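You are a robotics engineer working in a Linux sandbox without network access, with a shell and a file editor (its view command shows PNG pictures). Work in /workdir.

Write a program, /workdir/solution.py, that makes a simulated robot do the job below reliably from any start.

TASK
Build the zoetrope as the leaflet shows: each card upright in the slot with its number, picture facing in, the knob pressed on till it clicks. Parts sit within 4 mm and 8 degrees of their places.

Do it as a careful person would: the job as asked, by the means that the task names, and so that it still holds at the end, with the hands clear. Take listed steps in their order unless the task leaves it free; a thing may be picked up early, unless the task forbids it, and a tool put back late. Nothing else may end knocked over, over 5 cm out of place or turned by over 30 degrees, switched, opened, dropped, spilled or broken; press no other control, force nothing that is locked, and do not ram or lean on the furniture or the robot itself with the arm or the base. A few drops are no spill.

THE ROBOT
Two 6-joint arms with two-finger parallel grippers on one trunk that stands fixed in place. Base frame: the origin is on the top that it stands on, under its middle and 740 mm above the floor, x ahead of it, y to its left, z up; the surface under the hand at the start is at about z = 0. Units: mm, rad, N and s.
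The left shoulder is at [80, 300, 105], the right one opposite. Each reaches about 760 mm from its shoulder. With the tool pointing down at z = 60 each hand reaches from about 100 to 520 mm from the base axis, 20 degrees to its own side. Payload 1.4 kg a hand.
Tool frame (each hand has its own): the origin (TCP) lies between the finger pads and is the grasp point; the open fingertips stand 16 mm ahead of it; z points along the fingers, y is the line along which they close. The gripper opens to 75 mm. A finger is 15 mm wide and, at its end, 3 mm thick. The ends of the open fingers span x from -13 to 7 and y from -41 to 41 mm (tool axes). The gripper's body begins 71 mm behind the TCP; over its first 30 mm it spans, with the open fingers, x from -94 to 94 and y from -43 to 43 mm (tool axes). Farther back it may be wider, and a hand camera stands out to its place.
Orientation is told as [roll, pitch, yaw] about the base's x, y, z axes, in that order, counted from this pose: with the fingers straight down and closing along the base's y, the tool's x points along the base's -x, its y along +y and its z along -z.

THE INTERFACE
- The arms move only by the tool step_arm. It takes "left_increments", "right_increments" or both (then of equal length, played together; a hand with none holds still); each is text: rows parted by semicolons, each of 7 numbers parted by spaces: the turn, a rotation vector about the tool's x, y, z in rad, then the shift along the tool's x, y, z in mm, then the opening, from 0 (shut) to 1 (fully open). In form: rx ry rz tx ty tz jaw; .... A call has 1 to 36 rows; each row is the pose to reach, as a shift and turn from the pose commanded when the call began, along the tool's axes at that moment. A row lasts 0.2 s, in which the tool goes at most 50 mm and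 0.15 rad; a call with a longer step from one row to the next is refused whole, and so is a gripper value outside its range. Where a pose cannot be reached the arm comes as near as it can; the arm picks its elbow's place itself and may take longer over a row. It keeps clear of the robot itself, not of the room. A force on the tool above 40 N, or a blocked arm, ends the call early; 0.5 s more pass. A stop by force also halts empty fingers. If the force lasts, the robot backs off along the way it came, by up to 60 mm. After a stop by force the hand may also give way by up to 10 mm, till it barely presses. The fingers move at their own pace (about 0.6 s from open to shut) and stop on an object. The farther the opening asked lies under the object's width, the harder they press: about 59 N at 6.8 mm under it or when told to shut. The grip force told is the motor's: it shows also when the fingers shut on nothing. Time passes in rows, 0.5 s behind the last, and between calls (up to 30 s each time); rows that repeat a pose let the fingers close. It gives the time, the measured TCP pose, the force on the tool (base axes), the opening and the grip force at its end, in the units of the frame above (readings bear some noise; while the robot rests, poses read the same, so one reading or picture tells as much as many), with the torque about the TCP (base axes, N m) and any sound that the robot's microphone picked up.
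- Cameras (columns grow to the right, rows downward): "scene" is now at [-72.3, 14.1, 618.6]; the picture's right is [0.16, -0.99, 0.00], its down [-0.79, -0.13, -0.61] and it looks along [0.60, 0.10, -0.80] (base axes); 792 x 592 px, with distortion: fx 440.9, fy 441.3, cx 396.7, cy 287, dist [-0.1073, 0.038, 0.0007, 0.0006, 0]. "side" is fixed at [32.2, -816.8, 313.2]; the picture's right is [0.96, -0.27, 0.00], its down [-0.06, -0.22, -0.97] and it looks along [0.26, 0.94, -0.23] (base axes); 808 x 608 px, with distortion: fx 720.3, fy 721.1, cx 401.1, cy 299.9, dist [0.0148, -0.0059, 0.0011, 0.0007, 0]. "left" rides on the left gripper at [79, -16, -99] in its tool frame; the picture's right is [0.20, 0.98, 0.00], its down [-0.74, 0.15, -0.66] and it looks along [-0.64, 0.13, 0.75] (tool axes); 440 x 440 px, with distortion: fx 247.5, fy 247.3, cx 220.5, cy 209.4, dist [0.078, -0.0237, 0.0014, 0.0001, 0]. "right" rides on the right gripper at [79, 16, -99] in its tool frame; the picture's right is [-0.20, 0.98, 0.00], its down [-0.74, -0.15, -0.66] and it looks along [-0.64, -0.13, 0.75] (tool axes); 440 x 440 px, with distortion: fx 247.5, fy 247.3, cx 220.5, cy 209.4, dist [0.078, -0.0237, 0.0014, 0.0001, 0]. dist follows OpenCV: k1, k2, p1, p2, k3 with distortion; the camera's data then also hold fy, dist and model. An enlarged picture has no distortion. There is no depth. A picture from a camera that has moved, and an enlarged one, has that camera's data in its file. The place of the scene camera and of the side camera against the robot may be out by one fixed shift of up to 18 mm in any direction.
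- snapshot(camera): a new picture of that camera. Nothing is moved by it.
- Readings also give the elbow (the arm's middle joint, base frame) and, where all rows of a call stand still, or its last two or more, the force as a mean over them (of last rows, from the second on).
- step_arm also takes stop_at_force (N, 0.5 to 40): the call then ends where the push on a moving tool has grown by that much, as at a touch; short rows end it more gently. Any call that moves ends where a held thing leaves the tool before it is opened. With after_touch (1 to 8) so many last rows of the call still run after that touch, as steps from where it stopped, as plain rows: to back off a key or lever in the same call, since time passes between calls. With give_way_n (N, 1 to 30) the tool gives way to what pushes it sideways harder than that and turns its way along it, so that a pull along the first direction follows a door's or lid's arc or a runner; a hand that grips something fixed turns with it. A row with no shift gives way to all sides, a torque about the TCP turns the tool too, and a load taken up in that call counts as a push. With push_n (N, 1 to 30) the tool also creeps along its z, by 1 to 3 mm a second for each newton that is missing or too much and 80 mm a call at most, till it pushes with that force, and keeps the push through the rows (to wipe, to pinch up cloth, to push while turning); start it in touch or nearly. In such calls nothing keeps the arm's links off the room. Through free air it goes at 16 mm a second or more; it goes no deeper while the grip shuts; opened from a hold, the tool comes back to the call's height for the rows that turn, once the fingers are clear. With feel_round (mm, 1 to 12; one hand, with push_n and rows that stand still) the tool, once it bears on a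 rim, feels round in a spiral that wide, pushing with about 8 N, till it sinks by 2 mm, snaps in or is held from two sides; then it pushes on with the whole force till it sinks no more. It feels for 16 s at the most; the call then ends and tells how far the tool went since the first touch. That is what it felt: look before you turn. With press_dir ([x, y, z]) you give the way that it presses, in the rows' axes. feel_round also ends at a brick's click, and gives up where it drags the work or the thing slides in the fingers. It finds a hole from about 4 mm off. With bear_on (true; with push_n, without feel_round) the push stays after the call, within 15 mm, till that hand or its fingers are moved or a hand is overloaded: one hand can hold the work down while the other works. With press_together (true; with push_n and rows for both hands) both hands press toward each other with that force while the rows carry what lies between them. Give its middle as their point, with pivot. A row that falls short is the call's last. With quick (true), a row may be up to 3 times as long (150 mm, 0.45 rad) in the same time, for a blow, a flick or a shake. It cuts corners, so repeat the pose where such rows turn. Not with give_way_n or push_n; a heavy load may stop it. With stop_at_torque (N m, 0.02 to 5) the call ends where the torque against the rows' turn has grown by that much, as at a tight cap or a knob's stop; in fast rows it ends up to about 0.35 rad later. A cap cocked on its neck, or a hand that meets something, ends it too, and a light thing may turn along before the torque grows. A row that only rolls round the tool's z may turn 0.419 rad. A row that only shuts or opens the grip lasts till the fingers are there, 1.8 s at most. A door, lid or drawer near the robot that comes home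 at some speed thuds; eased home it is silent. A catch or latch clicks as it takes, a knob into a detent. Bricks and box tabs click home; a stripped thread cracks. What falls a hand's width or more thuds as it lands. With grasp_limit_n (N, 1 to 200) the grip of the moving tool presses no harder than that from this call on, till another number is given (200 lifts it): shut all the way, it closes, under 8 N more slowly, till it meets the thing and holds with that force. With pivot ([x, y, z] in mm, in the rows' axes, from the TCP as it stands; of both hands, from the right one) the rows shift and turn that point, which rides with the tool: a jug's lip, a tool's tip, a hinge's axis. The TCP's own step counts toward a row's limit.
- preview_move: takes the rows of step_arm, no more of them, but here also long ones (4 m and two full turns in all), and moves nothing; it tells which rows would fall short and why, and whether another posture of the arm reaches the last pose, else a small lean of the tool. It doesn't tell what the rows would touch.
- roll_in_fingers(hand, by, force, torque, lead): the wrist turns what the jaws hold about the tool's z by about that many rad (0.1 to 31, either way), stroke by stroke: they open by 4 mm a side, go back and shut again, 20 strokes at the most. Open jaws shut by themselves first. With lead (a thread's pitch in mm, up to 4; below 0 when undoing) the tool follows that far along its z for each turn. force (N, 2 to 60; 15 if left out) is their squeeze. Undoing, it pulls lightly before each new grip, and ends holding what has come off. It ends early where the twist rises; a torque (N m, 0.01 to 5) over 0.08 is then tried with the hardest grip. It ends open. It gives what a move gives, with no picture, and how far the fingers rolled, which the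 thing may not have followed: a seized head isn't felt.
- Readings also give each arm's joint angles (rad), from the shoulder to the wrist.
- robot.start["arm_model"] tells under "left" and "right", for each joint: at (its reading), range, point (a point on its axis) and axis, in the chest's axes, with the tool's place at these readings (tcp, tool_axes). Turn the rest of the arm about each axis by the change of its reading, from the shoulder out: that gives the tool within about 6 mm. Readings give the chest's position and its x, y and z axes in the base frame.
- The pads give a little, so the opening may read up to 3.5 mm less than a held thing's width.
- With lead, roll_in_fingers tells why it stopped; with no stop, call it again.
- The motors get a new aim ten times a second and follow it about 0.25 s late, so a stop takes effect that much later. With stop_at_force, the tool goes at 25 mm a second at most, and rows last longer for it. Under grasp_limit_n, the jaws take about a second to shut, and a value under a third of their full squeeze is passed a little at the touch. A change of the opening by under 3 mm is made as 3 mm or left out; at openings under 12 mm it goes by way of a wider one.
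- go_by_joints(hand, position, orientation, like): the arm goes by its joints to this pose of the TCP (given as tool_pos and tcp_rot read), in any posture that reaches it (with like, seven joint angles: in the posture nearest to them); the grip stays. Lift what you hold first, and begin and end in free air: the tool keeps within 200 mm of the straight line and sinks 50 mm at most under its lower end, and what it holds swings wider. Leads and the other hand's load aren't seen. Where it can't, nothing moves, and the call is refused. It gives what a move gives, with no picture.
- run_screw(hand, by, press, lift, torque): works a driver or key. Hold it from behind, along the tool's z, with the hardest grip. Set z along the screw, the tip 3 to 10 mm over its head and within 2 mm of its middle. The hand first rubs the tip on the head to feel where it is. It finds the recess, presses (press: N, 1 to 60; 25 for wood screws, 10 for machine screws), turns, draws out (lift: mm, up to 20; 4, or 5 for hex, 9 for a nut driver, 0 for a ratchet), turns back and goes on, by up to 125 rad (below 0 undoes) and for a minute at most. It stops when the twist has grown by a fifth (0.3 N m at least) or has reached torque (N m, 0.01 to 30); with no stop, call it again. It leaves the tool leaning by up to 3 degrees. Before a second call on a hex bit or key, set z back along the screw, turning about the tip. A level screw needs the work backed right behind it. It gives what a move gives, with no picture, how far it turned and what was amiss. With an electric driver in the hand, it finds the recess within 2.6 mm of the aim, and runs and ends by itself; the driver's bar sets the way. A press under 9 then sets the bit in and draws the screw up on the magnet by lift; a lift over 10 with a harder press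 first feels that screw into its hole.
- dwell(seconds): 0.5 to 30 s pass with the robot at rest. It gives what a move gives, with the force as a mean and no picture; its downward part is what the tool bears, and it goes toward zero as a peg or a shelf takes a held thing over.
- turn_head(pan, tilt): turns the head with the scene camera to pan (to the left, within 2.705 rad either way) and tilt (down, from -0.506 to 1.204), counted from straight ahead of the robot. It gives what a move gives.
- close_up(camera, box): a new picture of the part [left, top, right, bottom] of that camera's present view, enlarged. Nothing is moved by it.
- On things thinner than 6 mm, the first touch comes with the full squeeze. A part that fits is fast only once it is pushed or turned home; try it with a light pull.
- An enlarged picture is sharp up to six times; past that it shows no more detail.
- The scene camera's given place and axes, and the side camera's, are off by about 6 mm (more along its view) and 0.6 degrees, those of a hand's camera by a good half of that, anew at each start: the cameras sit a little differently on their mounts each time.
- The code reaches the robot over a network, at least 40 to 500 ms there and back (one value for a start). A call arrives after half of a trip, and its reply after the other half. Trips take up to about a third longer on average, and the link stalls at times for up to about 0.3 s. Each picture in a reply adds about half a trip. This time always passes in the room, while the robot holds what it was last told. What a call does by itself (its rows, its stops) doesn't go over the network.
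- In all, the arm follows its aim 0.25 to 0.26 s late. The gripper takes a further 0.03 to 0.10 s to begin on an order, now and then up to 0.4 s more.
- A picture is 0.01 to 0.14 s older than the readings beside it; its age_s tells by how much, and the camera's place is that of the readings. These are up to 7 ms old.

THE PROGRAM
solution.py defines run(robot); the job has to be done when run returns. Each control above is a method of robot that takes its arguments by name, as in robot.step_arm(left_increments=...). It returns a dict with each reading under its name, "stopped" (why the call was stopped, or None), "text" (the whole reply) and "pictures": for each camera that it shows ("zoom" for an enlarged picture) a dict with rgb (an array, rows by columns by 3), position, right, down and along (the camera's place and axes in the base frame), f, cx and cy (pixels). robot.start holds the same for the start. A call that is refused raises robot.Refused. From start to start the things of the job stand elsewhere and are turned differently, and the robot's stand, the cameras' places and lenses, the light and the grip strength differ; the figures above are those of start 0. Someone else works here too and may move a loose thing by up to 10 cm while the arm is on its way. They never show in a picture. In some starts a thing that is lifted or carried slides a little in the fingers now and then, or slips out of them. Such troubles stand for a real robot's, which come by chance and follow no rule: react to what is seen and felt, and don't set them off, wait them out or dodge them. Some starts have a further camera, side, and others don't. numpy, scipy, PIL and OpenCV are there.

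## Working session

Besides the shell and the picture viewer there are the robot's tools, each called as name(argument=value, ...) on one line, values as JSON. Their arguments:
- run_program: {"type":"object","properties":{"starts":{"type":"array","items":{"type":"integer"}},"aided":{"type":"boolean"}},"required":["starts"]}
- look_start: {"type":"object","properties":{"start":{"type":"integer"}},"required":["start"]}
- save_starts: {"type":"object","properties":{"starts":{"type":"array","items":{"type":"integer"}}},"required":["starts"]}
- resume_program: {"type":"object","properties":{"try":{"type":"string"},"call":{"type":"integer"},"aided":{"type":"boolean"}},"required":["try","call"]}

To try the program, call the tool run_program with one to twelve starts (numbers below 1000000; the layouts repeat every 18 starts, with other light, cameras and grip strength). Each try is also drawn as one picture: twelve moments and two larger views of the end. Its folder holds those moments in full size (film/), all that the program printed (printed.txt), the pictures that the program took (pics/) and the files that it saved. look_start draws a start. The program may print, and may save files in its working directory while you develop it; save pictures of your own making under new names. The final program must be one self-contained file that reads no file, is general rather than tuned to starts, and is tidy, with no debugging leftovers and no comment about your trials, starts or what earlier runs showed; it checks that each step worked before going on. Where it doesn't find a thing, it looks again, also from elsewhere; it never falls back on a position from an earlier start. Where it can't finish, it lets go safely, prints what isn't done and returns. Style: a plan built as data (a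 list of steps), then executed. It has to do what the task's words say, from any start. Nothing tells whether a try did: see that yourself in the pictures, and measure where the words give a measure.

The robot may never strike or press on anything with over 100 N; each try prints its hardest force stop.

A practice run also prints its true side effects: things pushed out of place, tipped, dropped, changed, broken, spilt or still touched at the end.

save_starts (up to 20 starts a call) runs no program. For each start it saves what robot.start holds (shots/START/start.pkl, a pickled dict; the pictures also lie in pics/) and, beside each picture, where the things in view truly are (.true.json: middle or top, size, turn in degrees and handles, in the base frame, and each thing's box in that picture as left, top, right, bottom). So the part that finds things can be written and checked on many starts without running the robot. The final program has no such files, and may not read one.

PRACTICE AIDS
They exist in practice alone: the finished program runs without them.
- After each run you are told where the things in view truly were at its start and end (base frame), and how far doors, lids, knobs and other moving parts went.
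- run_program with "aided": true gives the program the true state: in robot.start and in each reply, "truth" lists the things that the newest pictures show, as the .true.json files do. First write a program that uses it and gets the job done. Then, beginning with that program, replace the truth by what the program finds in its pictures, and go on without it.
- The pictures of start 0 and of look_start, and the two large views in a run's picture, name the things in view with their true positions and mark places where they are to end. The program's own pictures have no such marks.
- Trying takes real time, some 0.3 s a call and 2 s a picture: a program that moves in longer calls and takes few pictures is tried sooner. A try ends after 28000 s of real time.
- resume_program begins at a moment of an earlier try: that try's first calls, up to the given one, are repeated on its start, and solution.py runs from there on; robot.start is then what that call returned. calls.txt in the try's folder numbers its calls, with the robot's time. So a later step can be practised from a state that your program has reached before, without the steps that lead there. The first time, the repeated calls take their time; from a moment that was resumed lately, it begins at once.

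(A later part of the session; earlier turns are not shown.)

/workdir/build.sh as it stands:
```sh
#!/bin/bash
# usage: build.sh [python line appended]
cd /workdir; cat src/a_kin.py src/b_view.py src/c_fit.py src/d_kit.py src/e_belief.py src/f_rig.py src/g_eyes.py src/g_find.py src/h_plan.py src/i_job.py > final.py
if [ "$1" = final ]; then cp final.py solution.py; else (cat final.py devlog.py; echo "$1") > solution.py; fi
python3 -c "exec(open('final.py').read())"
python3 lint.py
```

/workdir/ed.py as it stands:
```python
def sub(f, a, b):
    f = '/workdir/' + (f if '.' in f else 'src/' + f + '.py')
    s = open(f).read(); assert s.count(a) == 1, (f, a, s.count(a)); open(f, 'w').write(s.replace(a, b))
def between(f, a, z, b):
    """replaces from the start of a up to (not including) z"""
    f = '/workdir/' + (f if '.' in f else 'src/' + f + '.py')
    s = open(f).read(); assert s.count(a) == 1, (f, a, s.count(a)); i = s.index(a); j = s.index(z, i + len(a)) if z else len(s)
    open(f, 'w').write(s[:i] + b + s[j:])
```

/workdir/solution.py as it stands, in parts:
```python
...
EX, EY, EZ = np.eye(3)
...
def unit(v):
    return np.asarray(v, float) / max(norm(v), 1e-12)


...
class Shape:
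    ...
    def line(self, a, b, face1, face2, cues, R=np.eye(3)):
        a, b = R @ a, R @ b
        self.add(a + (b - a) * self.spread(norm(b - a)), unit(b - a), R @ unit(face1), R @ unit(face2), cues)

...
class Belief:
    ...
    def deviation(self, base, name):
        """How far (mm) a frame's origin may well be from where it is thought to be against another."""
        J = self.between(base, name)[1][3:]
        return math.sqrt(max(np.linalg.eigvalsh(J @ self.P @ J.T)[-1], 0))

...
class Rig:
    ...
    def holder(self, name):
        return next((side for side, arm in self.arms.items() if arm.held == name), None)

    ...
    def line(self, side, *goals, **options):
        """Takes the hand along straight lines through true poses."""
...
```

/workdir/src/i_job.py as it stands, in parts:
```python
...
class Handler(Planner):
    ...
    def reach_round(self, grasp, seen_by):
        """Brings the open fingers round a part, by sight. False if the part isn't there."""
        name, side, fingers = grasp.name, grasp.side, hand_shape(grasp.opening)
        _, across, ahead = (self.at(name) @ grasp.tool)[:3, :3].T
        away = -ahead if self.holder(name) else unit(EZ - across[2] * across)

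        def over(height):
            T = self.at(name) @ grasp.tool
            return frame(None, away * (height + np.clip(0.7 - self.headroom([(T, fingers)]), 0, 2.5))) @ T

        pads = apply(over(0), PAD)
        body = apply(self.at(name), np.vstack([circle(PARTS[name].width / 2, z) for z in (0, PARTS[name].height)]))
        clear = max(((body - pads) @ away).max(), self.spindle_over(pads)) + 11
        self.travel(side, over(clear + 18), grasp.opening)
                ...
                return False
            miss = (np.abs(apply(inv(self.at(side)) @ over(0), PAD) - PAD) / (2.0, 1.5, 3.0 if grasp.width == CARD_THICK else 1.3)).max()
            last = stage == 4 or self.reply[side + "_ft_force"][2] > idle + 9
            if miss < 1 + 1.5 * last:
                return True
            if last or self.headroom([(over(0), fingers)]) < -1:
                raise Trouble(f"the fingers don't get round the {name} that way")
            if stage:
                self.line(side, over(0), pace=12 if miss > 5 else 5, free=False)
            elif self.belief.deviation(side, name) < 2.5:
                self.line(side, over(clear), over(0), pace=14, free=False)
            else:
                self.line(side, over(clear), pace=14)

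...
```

```bash
cd /workdir && python3 - <<'E'
from ed import *
f='src/i_job.py'
sub(f,'''        away = -ahead if self.holder(name) else unit(EZ - across[2] * across)
''','''        in_air = bool(self.holder(name))
        away = -ahead if in_air else unit(EZ - across[2] * across)
''')
sub(f,'''                self.line(side, over(0), pace=12 if miss > 5 else 5, free=False)
            elif self.belief.deviation(side, name) < 2.5:
                self.line(side, over(clear), over(0), pace=14, free=False)
''','''                self.line(side, over(0), pace=12 if miss > 5 else 5, free=in_air)
            elif self.belief.deviation(side, name) < 2.5:
                self.line(side, over(clear), over(0), pace=14, free=in_air)
''')
E
./build.sh ""; ls STOP; tail -3 solution.py; cat sum.sh
```

```text
unused: [] lines 2710 longest 152
    try: _run(Counted(robot)); log('END')
    except Exception: log('CRASH', traceback.format_exc())

#!/bin/bash
cd /workdir; for d in "$@"; do echo "== $d"; grep "AGAIN\|REORIENT\|PRINT\|heard\|CRASH\|STOPPED\|REFUSED\|DRAG\|MEET\|REFOUND\|CLOSER\|SKEW\|TIP\|PUTDOWN\| END" $d/log.txt | sed "s/ \['stopped.*//; s/  */ /g" | cut -c1-${W:-120}; donels: cannot access 'STOP': No such file or directory
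```

run_program(starts=[1313,1414,1515,1616,1717,1818,1919,2020,2121,2222,2323,2424])

```text
start 1313: the program ran to its end; ended at 913 s after 643 calls; force stops 0; side effects: none; picture: runs/038_start1313/film.png
truly, at the start (base frame, mm): bearing collar middle [203.0, 70.0, 16.0], turned 95.0 degrees; slotted disc middle [348.0, 341.0, 26.0], turned -15.0 degrees; spacer sleeve middle [503.0, 236.0, 26.0], turned -41.0 degrees; picture card middle [260.0, -205.0, 41.0], turned -90.0 degrees; picture card middle [260.0, -277.0, 41.0], turned -90.0 degrees; picture card middle [260.0, -349.0, 41.0], turned -90.0 degrees; picture card middle [260.0, -421.0, 41.0], turned -90.0 degrees; picture card middle [355.0, -205.0, 41.0], turned -90.0 degrees; picture card middle [355.0, -277.0, 41.0], turned -90.0 degrees; picture card middle [355.0, -349.0, 41.0], turned -90.0 degrees; picture card middle [355.0, -421.0, 41.0], turned -90.0 degrees; picture card middle [450.0, -205.0, 41.0], turned -90.0 degrees; picture card middle [450.0, -277.0, 41.0], turned -90.0 degrees; picture card middle [450.0, -349.0, 41.0], turned -90.0 degrees; picture card middle [450.0, -421.0, 41.0], turned -90.0 degrees; top ring middle [363.0, 111.0, 22.0], turned 85.0 degrees
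truly, at the end (base frame, mm): bearing collar middle [360.0, -70.0, 42.0], turned 48.0 degrees; slotted disc middle [360.0, -70.0, 65.0], turned 117.0 degrees; spacer sleeve middle [360.0, -70.0, 98.0], turned 140.0 degrees; picture card middle [421.0, -38.0, 83.0], turned -63.0 degrees; picture card middle [292.0, -67.0, 83.0], turned 87.0 degrees; picture card middle [391.0, -130.0, 83.0], turned -152.0 degrees; picture card middle [329.0, -9.0, 83.0], turned 28.0 degrees; picture card middle [324.0, -127.0, 83.0], turned 147.0 degrees; picture card middle [363.0, -2.0, 83.0], turned -3.0 degrees; picture card middle [418.0, -106.0, 83.0], turned -122.0 degrees; picture card middle [300.0, -101.0, 83.0], turned 118.0 degrees; picture card middle [357.0, -138.0, 83.0], turned 177.0 degrees; picture card middle [303.0, -33.0, 83.0], turned 57.0 degrees; picture card middle [428.0, -73.0, 83.0], turned -93.0 degrees; picture card middle [397.0, -12.0, 83.0], turned -32.0 degrees; top ring middle [360.0, -70.0, 120.0], turned 117.0 degrees

start 1414: the program ran to its end; ended at 988 s after 699 calls; force stops 0; side effects: none; picture: runs/038_start1414/film.png
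truly, at the start (base frame, mm): bearing collar middle [139.0, 412.0, 6.0], turned 115.0 degrees; slotted disc middle [216.0, 593.0, 27.0], turned -53.0 degrees; spacer sleeve middle [493.0, 554.0, 26.0], turned -36.0 degrees; picture card middle [260.0, 95.0, 41.0], turned -90.0 degrees; picture card middle [260.0, 23.0, 41.0], turned -90.0 degrees; picture card middle [260.0, -49.0, 41.0], turned -90.0 degrees; picture card middle [260.0, -121.0, 41.0], turned -90.0 degrees; picture card middle [355.0, 95.0, 41.0], turned -90.0 degrees; picture card middle [355.0, 23.0, 41.0], turned -90.0 degrees; picture card middle [355.0, -49.0, 41.0], turned -90.0 degrees; picture card middle [355.0, -121.0, 41.0], turned -90.0 degrees; picture card middle [450.0, 95.0, 41.0], turned -90.0 degrees; picture card middle [450.0, 23.0, 41.0], turned -90.0 degrees; picture card middle [450.0, -49.0, 41.0], turned -90.0 degrees; picture card middle [450.0, -121.0, 41.0], turned -90.0 degrees; top ring middle [435.0, 420.0, 22.0], turned -90.0 degrees
truly, at the end (base frame, mm): bearing collar middle [361.0, 230.0, 42.0], turned -6.0 degrees; slotted disc middle [360.0, 230.0, 65.0], turned 172.0 degrees; spacer sleeve middle [360.0, 230.0, 98.0], turned -133.0 degrees; picture card middle [368.0, 297.0, 83.0], turned -8.0 degrees; picture card middle [318.0, 176.0, 83.0], turned 142.0 degrees; picture card middle [425.0, 221.0, 83.0], turned -98.0 degrees; picture card middle [294.0, 239.0, 83.0], turned 82.0 degrees; picture card middle [386.0, 167.0, 83.0], turned -157.0 degrees; picture card middle [306.0, 271.0, 83.0], turned 52.0 degrees; picture card middle [422.0, 256.0, 83.0], turned -68.0 degrees; picture card middle [351.0, 162.0, 83.0], turned 172.0 degrees; picture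 card middle [413.0, 188.0, 83.0], turned -128.0 degrees; picture card middle [297.0, 204.0, 83.0], turned 112.0 degrees; picture card middle [401.0, 284.0, 83.0], turned -38.0 degrees; picture card middle [334.0, 293.0, 83.0], turned 22.0 degrees; top ring middle [360.0, 230.0, 120.0], turned -68.0 degrees

start 1515: the program ran to its end; ended at 842 s after 650 calls; force stops 0; side effects: none; picture: runs/038_start1515/film.png
truly, at the start (base frame, mm): bearing collar middle [238.0, 218.0, 16.0], turned 71.0 degrees; slotted disc middle [223.0, 360.0, 27.0], turned 25.0 degrees; spacer sleeve middle [413.0, 368.0, 26.0], turned -174.0 degrees; picture card middle [260.0, -105.0, 41.0], turned -90.0 degrees; picture card middle [260.0, -177.0, 41.0], turned -90.0 degrees; picture card middle [260.0, -249.0, 41.0], turned -90.0 degrees; picture card middle [260.0, -321.0, 41.0], turned -90.0 degrees; picture card middle [355.0, -105.0, 41.0], turned -90.0 degrees; picture card middle [355.0, -177.0, 41.0], turned -90.0 degrees; picture card middle [355.0, -249.0, 41.0], turned -90.0 degrees; picture card middle [355.0, -321.0, 41.0], turned -90.0 degrees; picture card middle [450.0, -105.0, 41.0], turned -90.0 degrees; picture card middle [450.0, -177.0, 41.0], turned -90.0 degrees; picture card middle [450.0, -249.0, 41.0], turned -90.0 degrees; picture card middle [450.0, -321.0, 41.0], turned -90.0 degrees; top ring middle [435.0, 220.0, 22.0], turned -90.0 degrees
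truly, at the end (base frame, mm): bearing collar middle [360.0, 30.0, 42.0], turned 31.0 degrees; slotted disc middle [360.0, 30.0, 65.0], turned 131.0 degrees; spacer sleeve middle [360.0, 30.0, 98.0], turned -28.0 degrees; picture card middle [412.0, 75.0, 83.0], turned -49.0 degrees; picture card middle [294.0, 18.0, 83.0], turned 101.0 degrees; picture card middle [405.0, -21.0, 83.0], turned -139.0 degrees; picture card middle [315.0, 82.0, 83.0], turned 41.0 degrees; picture card middle [338.0, -34.0, 83.0], turned 161.0 degrees; picture card middle [347.0, 97.0, 83.0], turned 11.0 degrees; picture card middle [425.0, 9.0, 83.0], turned -109.0 degrees; picture card middle [310.0, -13.0, 83.0], turned 131.0 degrees; picture card middle [373.0, -36.0, 83.0], turned -169.0 degrees; picture card middle [296.0, 53.0, 83.0], turned 71.0 degrees; picture card middle [427.0, 44.0, 83.0], turned -79.0 degrees; picture card middle [382.0, 95.0, 83.0], turned -19.0 degrees; top ring middle [361.0, 30.0, 120.0], turned -109.0 degrees

start 1616: the program ran to its end; ended at 773 s after 641 calls; force stops 0; side effects: none; picture: runs/038_start1616/film.png
truly, at the start (base frame, mm): bearing collar middle [239.0, 237.0, 16.0], turned -25.0 degrees; slotted disc middle [278.0, 433.0, 27.0], turned 117.0 degrees; spacer sleeve middle [546.0, 359.0, 9.0], turned -86.0 degrees; picture card middle [260.0, -105.0, 41.0], turned -90.0 degrees; picture card middle [260.0, -177.0, 41.0], turned -90.0 degrees; picture card middle [260.0, -249.0, 41.0], turned -90.0 degrees; picture card middle [260.0, -321.0, 41.0], turned -90.0 degrees; picture card middle [355.0, -105.0, 41.0], turned -90.0 degrees; picture card middle [355.0, -177.0, 41.0], turned -90.0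 degrees; picture card middle [355.0, -249.0, 41.0], turned -90.0 degrees; picture card middle [355.0, -321.0, 41.0], turned -90.0 degrees; picture card middle [450.0, -105.0, 41.0], turned -90.0 degrees; picture card middle [450.0, -177.0, 41.0], turned -90.0 degrees; picture card middle [450.0, -249.0, 41.0], turned -90.0 degrees; picture card middle [450.0, -321.0, 41.0], turned -90.0 degrees; top ring middle [385.0, 210.0, 22.0], turned 78.0 degrees
truly, at the end (base frame, mm): bearing collar middle [360.0, 31.0, 42.0], turned -54.0 degrees; slotted disc middle [360.0, 30.0, 65.0], turned 135.0 degrees; spacer sleeve middle [360.0, 30.0, 98.0], turned -64.0 degrees; picture card middle [409.0, 78.0, 83.0], turned -45.0 degrees; picture card middle [295.0, 13.0, 83.0], turned 105.0 degrees; picture card middle [408.0, -18.0, 83.0], turned -135.0 degrees; picture card middle [313.0, 79.0, 83.0], turned 45.0 degrees; picture card middle [343.0, -35.0, 83.0], turned 165.0 degrees; picture card middle [343.0, 96.0, 83.0], turned 15.0 degrees; picture card middle [426.0, 12.0, 83.0], turned -105.0 degrees; picture card middle [312.0, -18.0, 83.0], turned 135.0 degrees; picture card middle [378.0, -35.0, 83.0], turned -165.0 degrees; picture card middle [295.0, 48.0, 83.0], turned 75.0 degrees; picture card middle [426.0, 48.0, 83.0], turned -75.0 degrees; picture card middle [379.0, 96.0, 83.0], turned -15.0 degrees; top ring middle [361.0, 30.0, 120.0], turned 14.0 degrees

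start 1717: the program ran to its end; ended at 730 s after 614 calls; force stops 0; side effects: none; picture: runs/038_start1717/film.png
truly, at the start (base frame, mm): bearing collar middle [225.0, 287.0, 16.0], turned 0.0 degrees; slotted disc middle [266.0, 476.0, 27.0], turned 38.0 degrees; spacer sleeve middle [439.0, 379.0, 26.0], turned 90.0 degrees; picture card middle [260.0, -55.0, 41.0], turned -90.0 degrees; picture card middle [260.0, -127.0, 41.0], turned -90.0 degrees; picture card middle [260.0, -199.0, 41.0], turned -90.0 degrees; picture card middle [260.0, -271.0, 41.0], turned -90.0 degrees; picture card middle [355.0, -55.0, 41.0], turned -90.0 degrees; picture card middle [355.0, -127.0, 41.0], turned -90.0 degrees; picture card middle [355.0, -199.0, 41.0], turned -90.0 degrees; picture card middle [355.0, -271.0, 41.0], turned -90.0 degrees; picture card middle [450.0, -55.0, 41.0], turned -90.0 degrees; picture card middle [450.0, -127.0, 41.0], turned -90.0 degrees; picture card middle [450.0, -199.0, 41.0], turned -90.0 degrees; picture card middle [450.0, -271.0, 41.0], turned -90.0 degrees; top ring middle [435.0, 270.0, 22.0], turned -90.0 degrees
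truly, at the end (base frame, mm): bearing collar middle [360.0, 80.0, 42.0], turned -31.0 degrees; slotted disc middle [360.0, 80.0, 65.0], turned 141.0 degrees; spacer sleeve middle [360.0, 80.0, 98.0], turned -129.0 degrees; picture card middle [402.0, 133.0, 83.0], turned -39.0 degrees; picture card middle [296.0, 55.0, 83.0], turned 111.0 degrees; picture card middle [413.0, 38.0, 83.0], turned -129.0 degrees; picture card middle [306.0, 122.0, 83.0], turned 51.0 degrees; picture card middle [350.0, 13.0, 83.0], turned 171.0 degrees; picture card middle [335.0, 143.0, 83.0], turned 21.0 degrees; picture card middle [427.0, 70.0, 83.0], turned -99.0 degrees; picture card middle [317.0, 27.0, 83.0], turned 141.0 degrees; picture card middle [385.0, 17.0, 83.0], turned -159.0 degrees; picture card middle [292.0, 90.0, 83.0], turned 82.0 degrees; picture card middle [423.0, 105.0, 83.0], turned -69.0 degrees; picture card middle [370.0, 147.0, 83.0], turned -8.0 degrees; top ring middle [360.0, 79.0, 120.0], turned -99.0 degrees

start 1818: the program ran to its end; ended at 727 s after 625 calls; force stops 0; side effects: none; picture: runs/038_start1818/film.png
truly, at the start (base frame, mm): bearing collar middle [144.0, 96.0, 6.0], turned -127.0 degrees; slotted disc middle [237.0, 359.0, 27.0], turned 148.0 degrees; spacer sleeve middle [509.0, 364.0, 26.0], turned 141.0 degrees; picture card middle [260.0, -105.0, 41.0], turned -90.0 degrees; picture card middle [260.0, -177.0, 41.0], turned -90.0 degrees; picture card middle [260.0, -249.0, 41.0], turned -90.0 degrees; picture card middle [260.0, -321.0, 41.0], turned -90.0 degrees; picture card middle [355.0, -105.0, 41.0], turned -90.0 degrees; picture card middle [355.0, -177.0, 41.0], turned -90.0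 degrees; picture card middle [355.0, -249.0, 41.0], turned -90.0 degrees; picture card middle [355.0, -321.0, 41.0], turned -90.0 degrees; picture card middle [450.0, -105.0, 41.0], turned -90.0 degrees; picture card middle [450.0, -177.0, 41.0], turned -90.0 degrees; picture card middle [450.0, -249.0, 41.0], turned -90.0 degrees; picture card middle [450.0, -321.0, 41.0], turned -90.0 degrees; top ring middle [435.0, 220.0, 22.0], turned -90.0 degrees
truly, at the end (base frame, mm): bearing collar middle [360.0, 30.0, 42.0], turned -165.0 degrees; slotted disc middle [360.0, 30.0, 65.0], turned 140.0 degrees; spacer sleeve middle [360.0, 30.0, 98.0], turned 177.0 degrees; picture card middle [404.0, 82.0, 83.0], turned -40.0 degrees; picture card middle [297.0, 6.0, 83.0], turned 110.0 degrees; picture card middle [412.0, -14.0, 83.0], turned -130.0 degrees; picture card middle [308.0, 74.0, 83.0], turned 50.0 degrees; picture card middle [349.0, -37.0, 83.0], turned 170.0 degrees; picture card middle [337.0, 94.0, 83.0], turned 20.0 degrees; picture card middle [427.0, 18.0, 83.0], turned -100.0 degrees; picture card middle [317.0, -22.0, 83.0], turned 140.0 degrees; picture card middle [384.0, -34.0, 83.0], turned -160.0 degrees; picture card middle [295.0, 41.0, 83.0], turned 80.0 degrees; picture card middle [424.0, 53.0, 83.0], turned -70.0 degrees; picture card middle [372.0, 97.0, 83.0], turned -10.0 degrees; top ring middle [360.0, 30.0, 120.0], turned -100.0 degrees

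start 1919: the program ran to its end; ended at 905 s after 649 calls; force stops 0; side effects: none; picture: runs/038_start1919/film.png
truly, at the start (base frame, mm): bearing collar middle [216.0, 221.0, 16.0], turned 16.0 degrees; slotted disc middle [261.0, 432.0, 27.0], turned -144.0 degrees; spacer sleeve middle [550.0, 387.0, 9.0], turned 96.0 degrees; picture card middle [260.0, -105.0, 41.0], turned -90.0 degrees; picture card middle [260.0, -177.0, 41.0], turned -90.0 degrees; picture card middle [260.0, -249.0, 41.0], turned -90.0 degrees; picture card middle [260.0, -321.0, 41.0], turned -90.0 degrees; picture card middle [355.0, -105.0, 41.0], turned -90.0 degrees; picture card middle [355.0, -177.0, 41.0], turned -90.0 degrees; picture card middle [355.0, -249.0, 41.0], turned -90.0 degrees; picture card middle [355.0, -321.0, 41.0], turned -90.0 degrees; picture card middle [450.0, -105.0, 41.0], turned -90.0 degrees; picture card middle [450.0, -177.0, 41.0], turned -90.0 degrees; picture card middle [450.0, -249.0, 41.0], turned -90.0 degrees; picture card middle [450.0, -321.0, 41.0], turned -90.0 degrees; top ring middle [435.0, 220.0, 22.0], turned -90.0 degrees
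truly, at the end (base frame, mm): bearing collar middle [360.0, 30.0, 42.0], turned 21.0 degrees; slotted disc middle [360.0, 30.0, 65.0], turned 123.0 degrees; spacer sleeve middle [360.0, 30.0, 98.0], turned 38.0 degrees; picture card middle [416.0, 68.0, 83.0], turned -56.0 degrees; picture card middle [292.0, 26.0, 83.0], turned 93.0 degrees; picture card middle [397.0, -27.0, 83.0], turned -147.0 degrees; picture card middle [322.0, 87.0, 83.0], turned 33.0 degrees; picture card middle [330.0, -29.0, 83.0], turned 153.0 degrees; picture card middle [355.0, 98.0, 83.0], turned 3.0 degrees; picture card middle [420.0, 0.0, 83.0], turned -117.0 degrees; picture card middle [303.0, -7.0, 83.0], turned 124.0 degrees; picture card middle [364.0, -38.0, 83.0], turned -176.0 degrees; picture card middle [299.0, 60.0, 83.0], turned 63.0 degrees; picture card middle [427.0, 35.0, 83.0], turned -87.0 degrees; picture card middle [390.0, 91.0, 83.0], turned -27.0 degrees; top ring middle [360.0, 30.0, 120.0], turned -116.0 degrees

start 2020: the program ran to its end; ended at 910 s after 594 calls; force stops 0; side effects: none; picture: runs/038_start2020/film.png
truly, at the start (base frame, mm): bearing collar middle [189.0, 160.0, 11.0], turned 60.0 degrees; slotted disc middle [232.0, 353.0, 27.0], turned 60.0 degrees; spacer sleeve middle [507.0, 365.0, 26.0], turned 132.0 degrees; picture card middle [260.0, -105.0, 41.0], turned -90.0 degrees; picture card middle [260.0, -177.0, 41.0], turned -90.0 degrees; picture card middle [260.0, -249.0, 41.0], turned -90.0 degrees; picture card middle [260.0, -321.0, 41.0], turned -90.0 degrees; picture card middle [355.0, -105.0, 41.0], turned -90.0 degrees; picture card middle [355.0, -177.0, 41.0], turned -90.0 degrees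; picture card middle [355.0, -249.0, 41.0], turned -90.0 degrees; picture card middle [355.0, -321.0, 41.0], turned -90.0 degrees; picture card middle [450.0, -105.0, 41.0], turned -90.0 degrees; picture card middle [450.0, -177.0, 41.0], turned -90.0 degrees; picture card middle [450.0, -249.0, 41.0], turned -90.0 degrees; picture card middle [450.0, -321.0, 41.0], turned -90.0 degrees; top ring middle [435.0, 220.0, 22.0], turned -90.0 degrees
truly, at the end (base frame, mm): bearing collar middle [360.0, 30.0, 42.0], turned 142.0 degrees; slotted disc middle [360.0, 30.0, 65.0], turned 126.0 degrees; spacer sleeve middle [360.0, 30.0, 98.0], turned -118.0 degrees; picture card middle [415.0, 70.0, 83.0], turned -54.0 degrees; picture card middle [292.0, 23.0, 83.0], turned 96.0 degrees; picture card middle [400.0, -25.0, 83.0], turned -144.0 degrees; picture card middle [320.0, 85.0, 83.0], turned 36.0 degrees; picture card middle [332.0, -32.0, 83.0], turned 156.0 degrees; picture card middle [353.0, 98.0, 83.0], turned 6.0 degrees; picture card middle [422.0, 2.0, 83.0], turned -114.0 degrees; picture card middle [305.0, -10.0, 83.0], turned 126.0 degrees; picture card middle [367.0, -38.0, 83.0], turned -174.0 degrees; picture card middle [298.0, 58.0, 83.0], turned 66.0 degrees; picture card middle [428.0, 37.0, 83.0], turned -84.0 degrees; picture card middle [388.0, 92.0, 83.0], turned -24.0 degrees; top ring middle [360.0, 30.0, 120.0], turned -114.0 degrees

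start 2121: the program ran to its end; ended at 1054 s after 624 calls; force stops 0; side effects: none; picture: runs/038_start2121/film.png
truly, at the start (base frame, mm): bearing collar middle [175.0, 138.0, 6.0], turned 46.0 degrees; slotted disc middle [255.0, 425.0, 27.0], turned 103.0 degrees; spacer sleeve middle [404.0, 368.0, 26.0], turned -40.0 degrees; picture card middle [260.0, -105.0, 41.0], turned -90.0 degrees; picture card middle [260.0, -177.0, 41.0], turned -90.0 degrees; picture card middle [260.0, -249.0, 41.0], turned -90.0 degrees; picture card middle [260.0, -321.0, 41.0], turned -90.0 degrees; picture card middle [355.0, -105.0, 41.0], turned -90.0 degrees; picture card middle [355.0, -177.0, 41.0], turned -90.0 degrees; picture card middle [355.0, -249.0, 41.0], turned -90.0 degrees; picture card middle [355.0, -321.0, 41.0], turned -90.0 degrees; picture card middle [450.0, -105.0, 41.0], turned -90.0 degrees; picture card middle [450.0, -177.0, 41.0], turned -90.0 degrees; picture card middle [450.0, -249.0, 41.0], turned -90.0 degrees; picture card middle [450.0, -321.0, 41.0], turned -90.0 degrees; top ring middle [435.0, 220.0, 22.0], turned -90.0 degrees
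truly, at the end (base frame, mm): bearing collar middle [361.0, 30.0, 42.0], turned 16.0 degrees; slotted disc middle [361.0, 30.0, 65.0], turned 126.0 degrees; spacer sleeve middle [360.0, 30.0, 98.0], turned 23.0 degrees; picture card middle [416.0, 70.0, 83.0], turned -54.0 degrees; picture card middle [293.0, 23.0, 83.0], turned 96.0 degrees; picture card middle [401.0, -25.0, 83.0], turned -144.0 degrees; picture card middle [321.0, 85.0, 83.0], turned 36.0 degrees; picture card middle [333.0, -32.0, 83.0], turned 155.0 degrees; picture card middle [353.0, 98.0, 83.0], turned 6.0 degrees; picture card middle [423.0, 3.0, 83.0], turned -114.0 degrees; picture card middle [307.0, -9.0, 83.0], turned 126.0 degrees; picture card middle [368.0, -38.0, 83.0], turned -174.0 degrees; picture card middle [299.0, 58.0, 83.0], turned 66.0 degrees; picture card middle [428.0, 38.0, 83.0], turned -84.0 degrees; picture card middle [388.0, 92.0, 83.0], turned -24.0 degrees; top ring middle [361.0, 30.0, 120.0], turned -115.0 degrees

start 2222: the program ran to its end; ended at 703 s after 572 calls; force stops 0; side effects: none; picture: runs/038_start2222/film.png
truly, at the start (base frame, mm): bearing collar middle [211.0, 63.0, 16.0], turned 43.0 degrees; slotted disc middle [240.0, 392.0, 27.0], turned 68.0 degrees; spacer sleeve middle [415.0, 392.0, 26.0], turned -122.0 degrees; picture card middle [260.0, -105.0, 41.0], turned -90.0 degrees; picture card middle [260.0, -177.0, 41.0], turned -90.0 degrees; picture card middle [260.0, -249.0, 41.0], turned -90.0 degrees; picture card middle [260.0, -321.0, 41.0], turned -90.0 degrees; picture card middle [355.0, -105.0, 41.0], turned -90.0 degrees; picture card middle [355.0, -177.0, 41.0], turned -90.0 degrees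; picture card middle [355.0, -249.0, 41.0], turned -90.0 degrees; picture card middle [355.0, -321.0, 41.0], turned -90.0 degrees; picture card middle [450.0, -105.0, 41.0], turned -90.0 degrees; picture card middle [450.0, -177.0, 41.0], turned -90.0 degrees; picture card middle [450.0, -249.0, 41.0], turned -90.0 degrees; picture card middle [450.0, -321.0, 41.0], turned -90.0 degrees; top ring middle [435.0, 220.0, 22.0], turned -90.0 degrees
truly, at the end (base frame, mm): bearing collar middle [360.0, 30.0, 42.0], turned 43.0 degrees; slotted disc middle [360.0, 30.0, 65.0], turned 132.0 degrees; spacer sleeve middle [360.0, 30.0, 98.0], turned -24.0 degrees; picture card middle [410.0, 76.0, 83.0], turned -48.0 degrees; picture card middle [293.0, 15.0, 83.0], turned 102.0 degrees; picture card middle [405.0, -21.0, 83.0], turned -137.0 degrees; picture card middle [314.0, 80.0, 83.0], turned 42.0 degrees; picture card middle [339.0, -35.0, 83.0], turned 162.0 degrees; picture card middle [345.0, 96.0, 83.0], turned 13.0 degrees; picture card middle [424.0, 9.0, 83.0], turned -108.0 degrees; picture card middle [310.0, -16.0, 83.0], turned 132.0 degrees; picture card middle [375.0, -36.0, 83.0], turned -167.0 degrees; picture card middle [295.0, 50.0, 83.0], turned 72.0 degrees; picture card middle [426.0, 44.0, 83.0], turned -78.0 degrees; picture card middle [380.0, 95.0, 83.0], turned -17.0 degrees; top ring middle [360.0, 30.0, 120.0], turned -110.0 degrees

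start 2323: the program ran to its end; ended at 700 s after 575 calls; force stops 0; side effects: none; picture: runs/038_start2323/film.png
truly, at the start (base frame, mm): bearing collar middle [242.0, 44.0, 16.0], turned 61.0 degrees; slotted disc middle [312.0, 370.0, 27.0], turned -18.0 degrees; spacer sleeve middle [464.0, 371.0, 26.0], turned 66.0 degrees; picture card middle [260.0, -155.0, 41.0], turned -90.0 degrees; picture card middle [260.0, -227.0, 41.0], turned -90.0 degrees; picture card middle [260.0, -299.0, 41.0], turned -90.0 degrees; picture card middle [260.0, -371.0, 41.0], turned -90.0 degrees; picture card middle [355.0, -155.0, 41.0], turned -90.0 degrees; picture card middle [355.0, -227.0, 41.0], turned -90.0 degrees; picture card middle [355.0, -299.0, 41.0], turned -90.0 degrees; picture card middle [355.0, -371.0, 41.0], turned -90.0 degrees; picture card middle [450.0, -155.0, 41.0], turned -90.0 degrees; picture card middle [450.0, -227.0, 41.0], turned -90.0 degrees; picture card middle [450.0, -299.0, 41.0], turned -90.0 degrees; picture card middle [450.0, -371.0, 41.0], turned -90.0 degrees; top ring middle [435.0, 170.0, 22.0], turned -90.0 degrees
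truly, at the end (base frame, mm): bearing collar middle [360.0, -20.0, 42.0], turned 32.0 degrees; slotted disc middle [360.0, -20.0, 65.0], turned 122.0 degrees; spacer sleeve middle [360.0, -20.0, 98.0], turned -131.0 degrees; picture card middle [418.0, 17.0, 83.0], turned -58.0 degrees; picture card middle [292.0, -22.0, 83.0], turned 92.0 degrees; picture card middle [397.0, -77.0, 83.0], turned -148.0 degrees; picture card middle [324.0, 38.0, 83.0], turned 32.0 degrees; picture card middle [328.0, -80.0, 83.0], turned 152.0 degrees; picture card middle [357.0, 49.0, 83.0], turned 2.0 degrees; picture card middle [421.0, -51.0, 83.0], turned -118.0 degrees; picture card middle [303.0, -56.0, 83.0], turned 122.0 degrees; picture card middle [363.0, -87.0, 83.0], turned -178.0 degrees; picture card middle [300.0, 12.0, 83.0], turned 62.0 degrees; picture card middle [428.0, -17.0, 83.0], turned -88.0 degrees; picture card middle [392.0, 41.0, 83.0], turned -28.0 degrees; top ring middle [360.0, -20.0, 120.0], turned -118.0 degrees

start 2424: the program ran to its end; ended at 754 s after 638 calls; force stops 0; side effects: none; picture: runs/038_start2424/film.png
truly, at the start (base frame, mm): bearing collar middle [192.0, 217.0, 12.0], turned 28.0 degrees; slotted disc middle [290.0, 335.0, 27.0], turned -90.0 degrees; spacer sleeve middle [401.0, 354.0, 26.0], turned 116.0 degrees; picture card middle [260.0, -105.0, 41.0], turned -90.0 degrees; picture card middle [260.0, -177.0, 41.0], turned -90.0 degrees; picture card middle [260.0, -249.0, 41.0], turned -90.0 degrees; picture card middle [260.0, -321.0, 41.0], turned -90.0 degrees; picture card middle [355.0, -105.0, 41.0], turned -90.0 degrees; picture card middle [355.0, -177.0, 41.0], turned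 -90.0 degrees; picture card middle [355.0, -249.0, 41.0], turned -90.0 degrees; picture card middle [355.0, -321.0, 41.0], turned -90.0 degrees; picture card middle [450.0, -105.0, 41.0], turned -90.0 degrees; picture card middle [450.0, -177.0, 41.0], turned -90.0 degrees; picture card middle [450.0, -249.0, 41.0], turned -90.0 degrees; picture card middle [450.0, -321.0, 41.0], turned -90.0 degrees; top ring middle [435.0, 220.0, 22.0], turned -90.0 degrees
truly, at the end (base frame, mm): bearing collar middle [360.0, 31.0, 42.0], turned 101.0 degrees; slotted disc middle [360.0, 30.0, 65.0], turned 127.0 degrees; spacer sleeve middle [360.0, 30.0, 98.0], turned 9.0 degrees; picture card middle [414.0, 72.0, 83.0], turned -53.0 degrees; picture card middle [294.0, 22.0, 83.0], turned 97.0 degrees; picture card middle [401.0, -24.0, 83.0], turned -142.0 degrees; picture card middle [319.0, 85.0, 83.0], turned 38.0 degrees; picture card middle [334.0, -32.0, 83.0], turned 157.0 degrees; picture card middle [351.0, 98.0, 83.0], turned 7.0 degrees; picture card middle [423.0, 5.0, 83.0], turned -112.0 degrees; picture card middle [306.0, -11.0, 83.0], turned 127.0 degrees; picture card middle [369.0, -37.0, 83.0], turned -173.0 degrees; picture card middle [297.0, 57.0, 83.0], turned 68.0 degrees; picture card middle [427.0, 39.0, 83.0], turned -82.0 degrees; picture card middle [386.0, 93.0, 83.0], turned -23.0 degrees; top ring middle [360.0, 31.0, 120.0], turned -113.0 degrees
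```

```bash
cd /workdir; cp -r src bak/src_038; W=125 ./sum.sh runs/038_* | grep -v "SKEW\|TIP\| END"
```

```text
== runs/038_start1313
214 STOPPED stopped in row 9 (right hand): the held thing left the tool; the commanded pose is now the measured one
214 TEXT heard: thud | stopped in row 9 (right hand): the held thing left the tool; the commanded pose is now the measured on
214 PRINT stand card 4 in its slot: the right arm stopped: stopped in row 9 (right hand): the held thing left the tool; the c
221 REFOUND right 0.92 card 4 [ 218.6 -397.5 11.4] tilt 90 yaw -69
224 CLOSER True card 4 [ 218.5 -397.6 11.2] tilt 90 yaw -66
233 MEET card 4 ('left', np.float64(11.1), '[252.1 10.2 149.5] r[ 22.4 -76.2 -21.7]') 2s
631 TEXT heard: snap
== runs/038_start1414
642 MEET knob ('right', np.float64(11.4), '[234.8 -9. 259.2] r[ -54.4 92.2 -144.3]') 2s
656 PUTDOWN right knob [156.6 -27.5 1.1]
687 TEXT heard: snap
== runs/038_start1515
 41 PRINT put the collar on the spindle: the collar is not where it was
 45 REFOUND right 0.82 collar [309.9 245.1 15.5] tilt 0 yaw -0
634 TEXT heard: snap
== runs/038_start1616
101 PUTDOWN left sleeve [163.6 -14.4 8.9]
629 TEXT heard: snap
== runs/038_start1717
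601 TEXT heard: snap
== runs/038_start1818
613 TEXT heard: snap
== runs/038_start1919
 45 PRINT put the collar on the spindle: the collar is not where it was
 49 REFOUND right 0.76 collar [254.8 170.7 15.6] tilt 0 yaw -0
127 PUTDOWN left sleeve [222.7 -17.1 18.5]
148 AGAIN left sleeve right 0.6990324
637 TEXT heard: snap
== runs/038_start2020
 52 AGAIN scene collar left 0.0
 56 AGAIN scene collar left 0.0
 60 AGAIN scene collar left 0.0
101 PRINT put the sleeve on the spindle: the sleeve is not where it was
104 REFOUND left 0.79 sleeve [437. 365.2 26.9] tilt 0 yaw -0
582 TEXT heard: snap
== runs/038_start2121
566 PRINT press the knob on till it clicks: the knob is not where it was
575 REFOUND scene 0.86 knob [121.8 92.9 10.6] tilt 68 yaw -29
578 CLOSER True knob [121.7 92.9 10.9] tilt 69 yaw -30
589 PRINT press the knob on till it clicks: the fingers don't get round the knob that way
612 TEXT heard: snap
== runs/038_start2222
 41 PRINT put the collar on the spindle: the collar is not where it was
 44 REFOUND right 0.75 collar [267.6 16.2 15.7] tilt 0 yaw 0
560 TEXT heard: snap
== runs/038_start2323
563 TEXT heard: snap
== runs/038_start2424
622 TEXT heard: snap
```

View /workdir/runs/038_start1414/film.png

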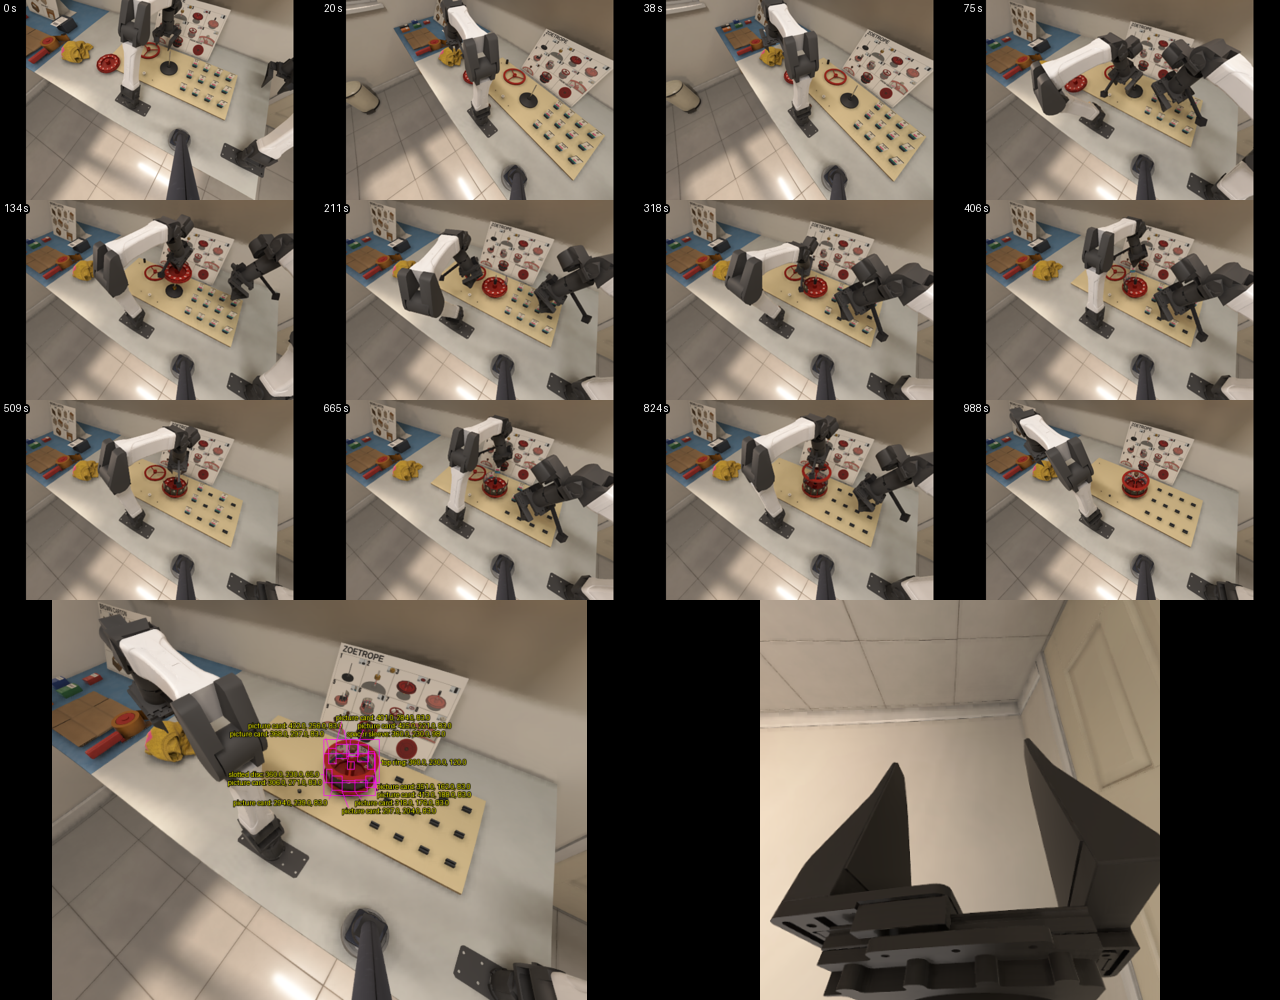

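```bash
cd /workdir && ls runs/038_start1414 runs/038_start1414/film; ls runs/038_start1414/pics | tail -24; cat mont.py; cat pic.sh; df -h /workdir | tail -1
```

```text
runs/038_start1414:
calls.txt
dbg
film
film.png
log.txt
pics
printed.txt
solution.py
state_0.pkl
state_1.pkl
state_10.pkl
state_11.pkl
state_12.pkl
state_13.pkl
state_14.pkl
state_15.pkl
state_16.pkl
state_17.pkl
state_18.pkl
state_19.pkl
state_2.pkl
state_20.pkl
state_21.pkl
state_22.pkl
state_23.pkl
state_24.pkl
state_3.pkl
state_4.pkl
state_5.pkl
state_6.pkl
state_7.pkl
state_8.pkl
state_9.pkl

runs/038_start1414/film:
00_0s.png
01_20s.png
02_38s.png
03_75s.png
04_134s.png
05_211s.png
06_318s.png
07_406s.png
08_509s.png
09_665s.png
10_824s.png
11_988s.png
727_zoom.json
727_zoom.png
728_zoom.json
728_zoom.png
730_zoom.json
730_zoom.png
732_zoom.json
732_zoom.png
733_zoom.json
733_zoom.png
742_zoom.json
742_zoom.png
743_zoom.json
743_zoom.png
744_zoom.json
744_zoom.png
745_zoom.json
745_zoom.png
746_zoom.json
746_zoom.png
747_zoom.json
747_zoom.png
748_zoom.json
748_zoom.png
import sys,cv2,numpy as np
def mont(ims,cols=2,w=792,labels=None):
    out=[]
    h=max(int(i.shape[0]*w/i.shape[1]) for i in ims)
    for k,i in enumerate(ims):
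        j=cv2.resize(i,(w,int(i.shape[0]*w/i.shape[1])),interpolation=cv2.INTER_AREA if w<i.shape[1] else cv2.INTER_CUBIC)
        if j.ndim==2: j=cv2.cvtColor(j,cv2.COLOR_GRAY2BGR)
        c=np.zeros((h,w,3),np.uint8); c[:j.shape[0]]=j
        if labels: cv2.putText(c,str(labels[k]),(3,14),0,0.5,(0,255,0),1)
        out.append(c)
    while len(out)%cols: out.append(np.zeros_like(out[0]))
    return np.vstack([np.hstack(out[i:i+cols]) for i in range(0,len(out),cols)])
if __name__=='__main__':
    o,cols,w=sys.argv[1],int(sys.argv[2]),int(sys.argv[3])
    fs=sys.argv[4:]
    cv2.imwrite(o,mont([cv2.imread(f) for f in fs],cols,w,[f.split('/')[-1][:-4] for f in fs]),[cv2.IMWRITE_JPEG_QUALITY,92])
#!/bin/bash
cd /workdir; R=$1; C=$2; W=$3; shift 3; python3 mont.py v/m.png $C $W $(for n in "$@"; do f=$(printf "runs/$R/dbg/%03d.jpg" $n); [ -f $f ] && echo $f; done)
/dev/vda        252G   30G   52G  37% /
```

```bash
cd /workdir && ./build.sh final && cmp final.py solution.py && grep -n "open(\|pickle\|imwrite\|imread\|truth\|os\.\|print(\|TODO\|debug\|trial\|earlier\| run[s ]\|start [0-9]\|time\." solution.py | cut -c1-170; echo ----; sed -n 1,40p solution.py; echo ----; grep -n "#" solution.py | cut -c1-190
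```

```text
unused: [] lines 2710 longest 152
1356:    """Groups of ways in which a part may lie, each with its doubt (rad). Of two that fit alike, the earlier one counts."""
1530:            belief.put("trial", camera + " camera", inv(eye) @ poses[0])
1532:            found, label, fit = self.match(view, "trial", shape, [inv(poses[0]) @ T for T in poses], doubt)[0], name, 1.0
1536:                    belief.put("trial", camera + " camera", found.M @ spun(angle))
1537:                    found = self.match(view, "trial", shape, slack=doubt_of(turn, 2))[0]
2248:    """The steps of the job. Each checks its result, and can be run again after trouble."""
2697:            print(f"{step.aim}: {trouble}")
2708:                print("Not done: " + "; ".join(step.aim for step in PLAN[k:]))
----
"""Builds the zoetrope as its leaflet shows: collar, disc, sleeve, the twelve cards, ring, washer and knob.

Parts are found by their colour and placed by matching their outlines. Every match feeds one estimate of where the parts,
the hands and the cameras are, and the hands are guided by that. The job is the list PLAN at the end of this file; each
step checks its result and is tried again after trouble.
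"""
import math
from contextlib import suppress
from copy import deepcopy
from dataclasses import dataclass, replace
from functools import cached_property, lru_cache
from itertools import chain, cycle, product

import numpy as np
import cv2
from scipy.spatial import ConvexHull, cKDTree
from scipy.spatial.transform import Rotation

EX, EY, EZ = np.eye(3)
DOWN = np.diag([-1.0, 1.0, -1.0])


# ---------------------------------------------------------------- geometry

def rot(v):
    return cv2.Rodrigues(np.asarray(v, float))[0]


def rotvec(R):
    return Rotation.from_matrix(R).as_rotvec()


def frame(R=None, p=(0, 0, 0)):
    T = np.eye(4)
    if R is not None:
        T[:3, :3] = R
    T[:3, 3] = p
    return T


----
23:# ---------------------------------------------------------------- geometry
94:# ---------------------------------------------------------------- arm kinematics
101:STIFFNESS = np.array([80, 80, 80, 10, 10, 10]) * 1000.0     # N mm a radian
102:LATENESS = np.array([0, 0, 0, 0.47, 0.47, 0.47])            # rows by which the wrist trails the rest
157:# ---------------------------------------------------------------- pictures
159:# An edge's cue is the mix of red, green and blue that is higher inside the edge than outside it.
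213:# ---------------------------------------------------------------- shapes
257:        self.pattern = None         # points on circles round the axis, and how pale the part looks there
258:        self.backdrops = []         # solids against which the part's own dark edges don't show
334:# ---------------------------------------------------------------- matching edges
432:    score: float            # the share of the outline that lies on edges
433:    closure: float          # the same, with each side of the outline counting alike and a missing one dearly
524:# ---------------------------------------------------------------- the kit (mm; each part's origin is the middle of its foot)
534:# Outlines of the digits 0 to 9, as (x, y) pairs of letters on a grid from a to z.
688:# Bounds on a colour, as logarithms against the table's: brightness, red over green, green over blue.
702:    patch: float            # width of its coloured patch, seen from above
703:    width: float            # across the grip
704:    grip: float             # height of the grip over the foot
706:    seat: float = 0.0       # height of the foot over the stand's, once built in
708:    recess: float = 0.0     # height of the bore's mouth over the foot
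731:# ---------------------------------------------------------------- the hands (tool frame)
775:# ---------------------------------------------------------------- what is known of where things are
893:# ---------------------------------------------------------------- moving
897:# The fixed parts of the robot as rods (end, end, radius): the mast, its foot, and each arm's plate and base.
997:    # Room
1043:    # Moving
1155:# ---------------------------------------------------------------- keeping known things in sight
1305:            found = self.match(view, name, belief.shape[name])[0]       # now that the fingers hide what they truly do
1331:# ---------------------------------------------------------------- finding things
1392:    unread: bool = False        # a card's outline whose number can't be made out
1666:# ---------------------------------------------------------------- choosing grasps
1671:NUDGE = 9.0                     # from behind a leaning card to the back of an upright one
1678:    tool: np.ndarray            # the hand's frame in the part's
1679:    goal: np.ndarray = None     # where the part is taken to
1682:    presses: bool = False       # the fingers are shut and only bear on the part
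1711:        grazing = name in CARDS and lean < 0.1          # an upright finger's flank comes close to the next card
1835:            return math.inf, goals[0]       # too slanted to press with
1986:# ---------------------------------------------------------------- taking and putting down
1996:        self.astray = False         # whether the fingers have belied what the pictures seemed to show
2235:# ---------------------------------------------------------------- the steps
2322:    # The parts on the spindle
2443:    # The cards
2660:# ---------------------------------------------------------------- the plan
2696:        except Exception as trouble:        # whatever went wrong, the hands have to get to a safe state
```

```bash
cd /workdir && sed -i 's/"trial"/"candidate"/g' src/g_find.py && grep -n "trial\|candidate" src/*.py devlog.py | cut -c1-170; ./build.sh final; tail -22 runs/038_start1414/calls.txt | cut -c1-200; awk 'length>140' solution.py | wc -l
```

```text
src/g_find.py:202:            belief.put("candidate", camera + " camera", inv(eye) @ poses[0])
src/g_find.py:204:            found, label, fit = self.match(view, "candidate", shape, [inv(poses[0]) @ T for T in poses], doubt)[0], name, 1.0
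src/g_find.py:208:                    belief.put("candidate", camera + " camera", found.M @ spun(angle))
src/g_find.py:209:                    found = self.match(view, "candidate", shape, slack=doubt_of(turn, 2))[0]
unused: [] lines 2710 longest 152
678 958.6 s close_up
679 960.2 s step_arm
680 960.3 s close_up
681 962.3 s step_arm
682 962.4 s close_up
683 962.7 s close_up
684 964.2 s step_arm
685 965.2 s step_arm
686 966.8 s step_arm
687 968.4 s step_arm
688 970.0 s step_arm
689 971.0 s step_arm
690 972.4 s step_arm
691 972.5 s close_up
692 972.9 s close_up
693 973.1 s close_up
694 973.2 s close_up
695 975.5 s close_up
696 975.8 s close_up
697 976.2 s close_up
698 983.3 s step_arm
699 988.0 s step_arm
6
```

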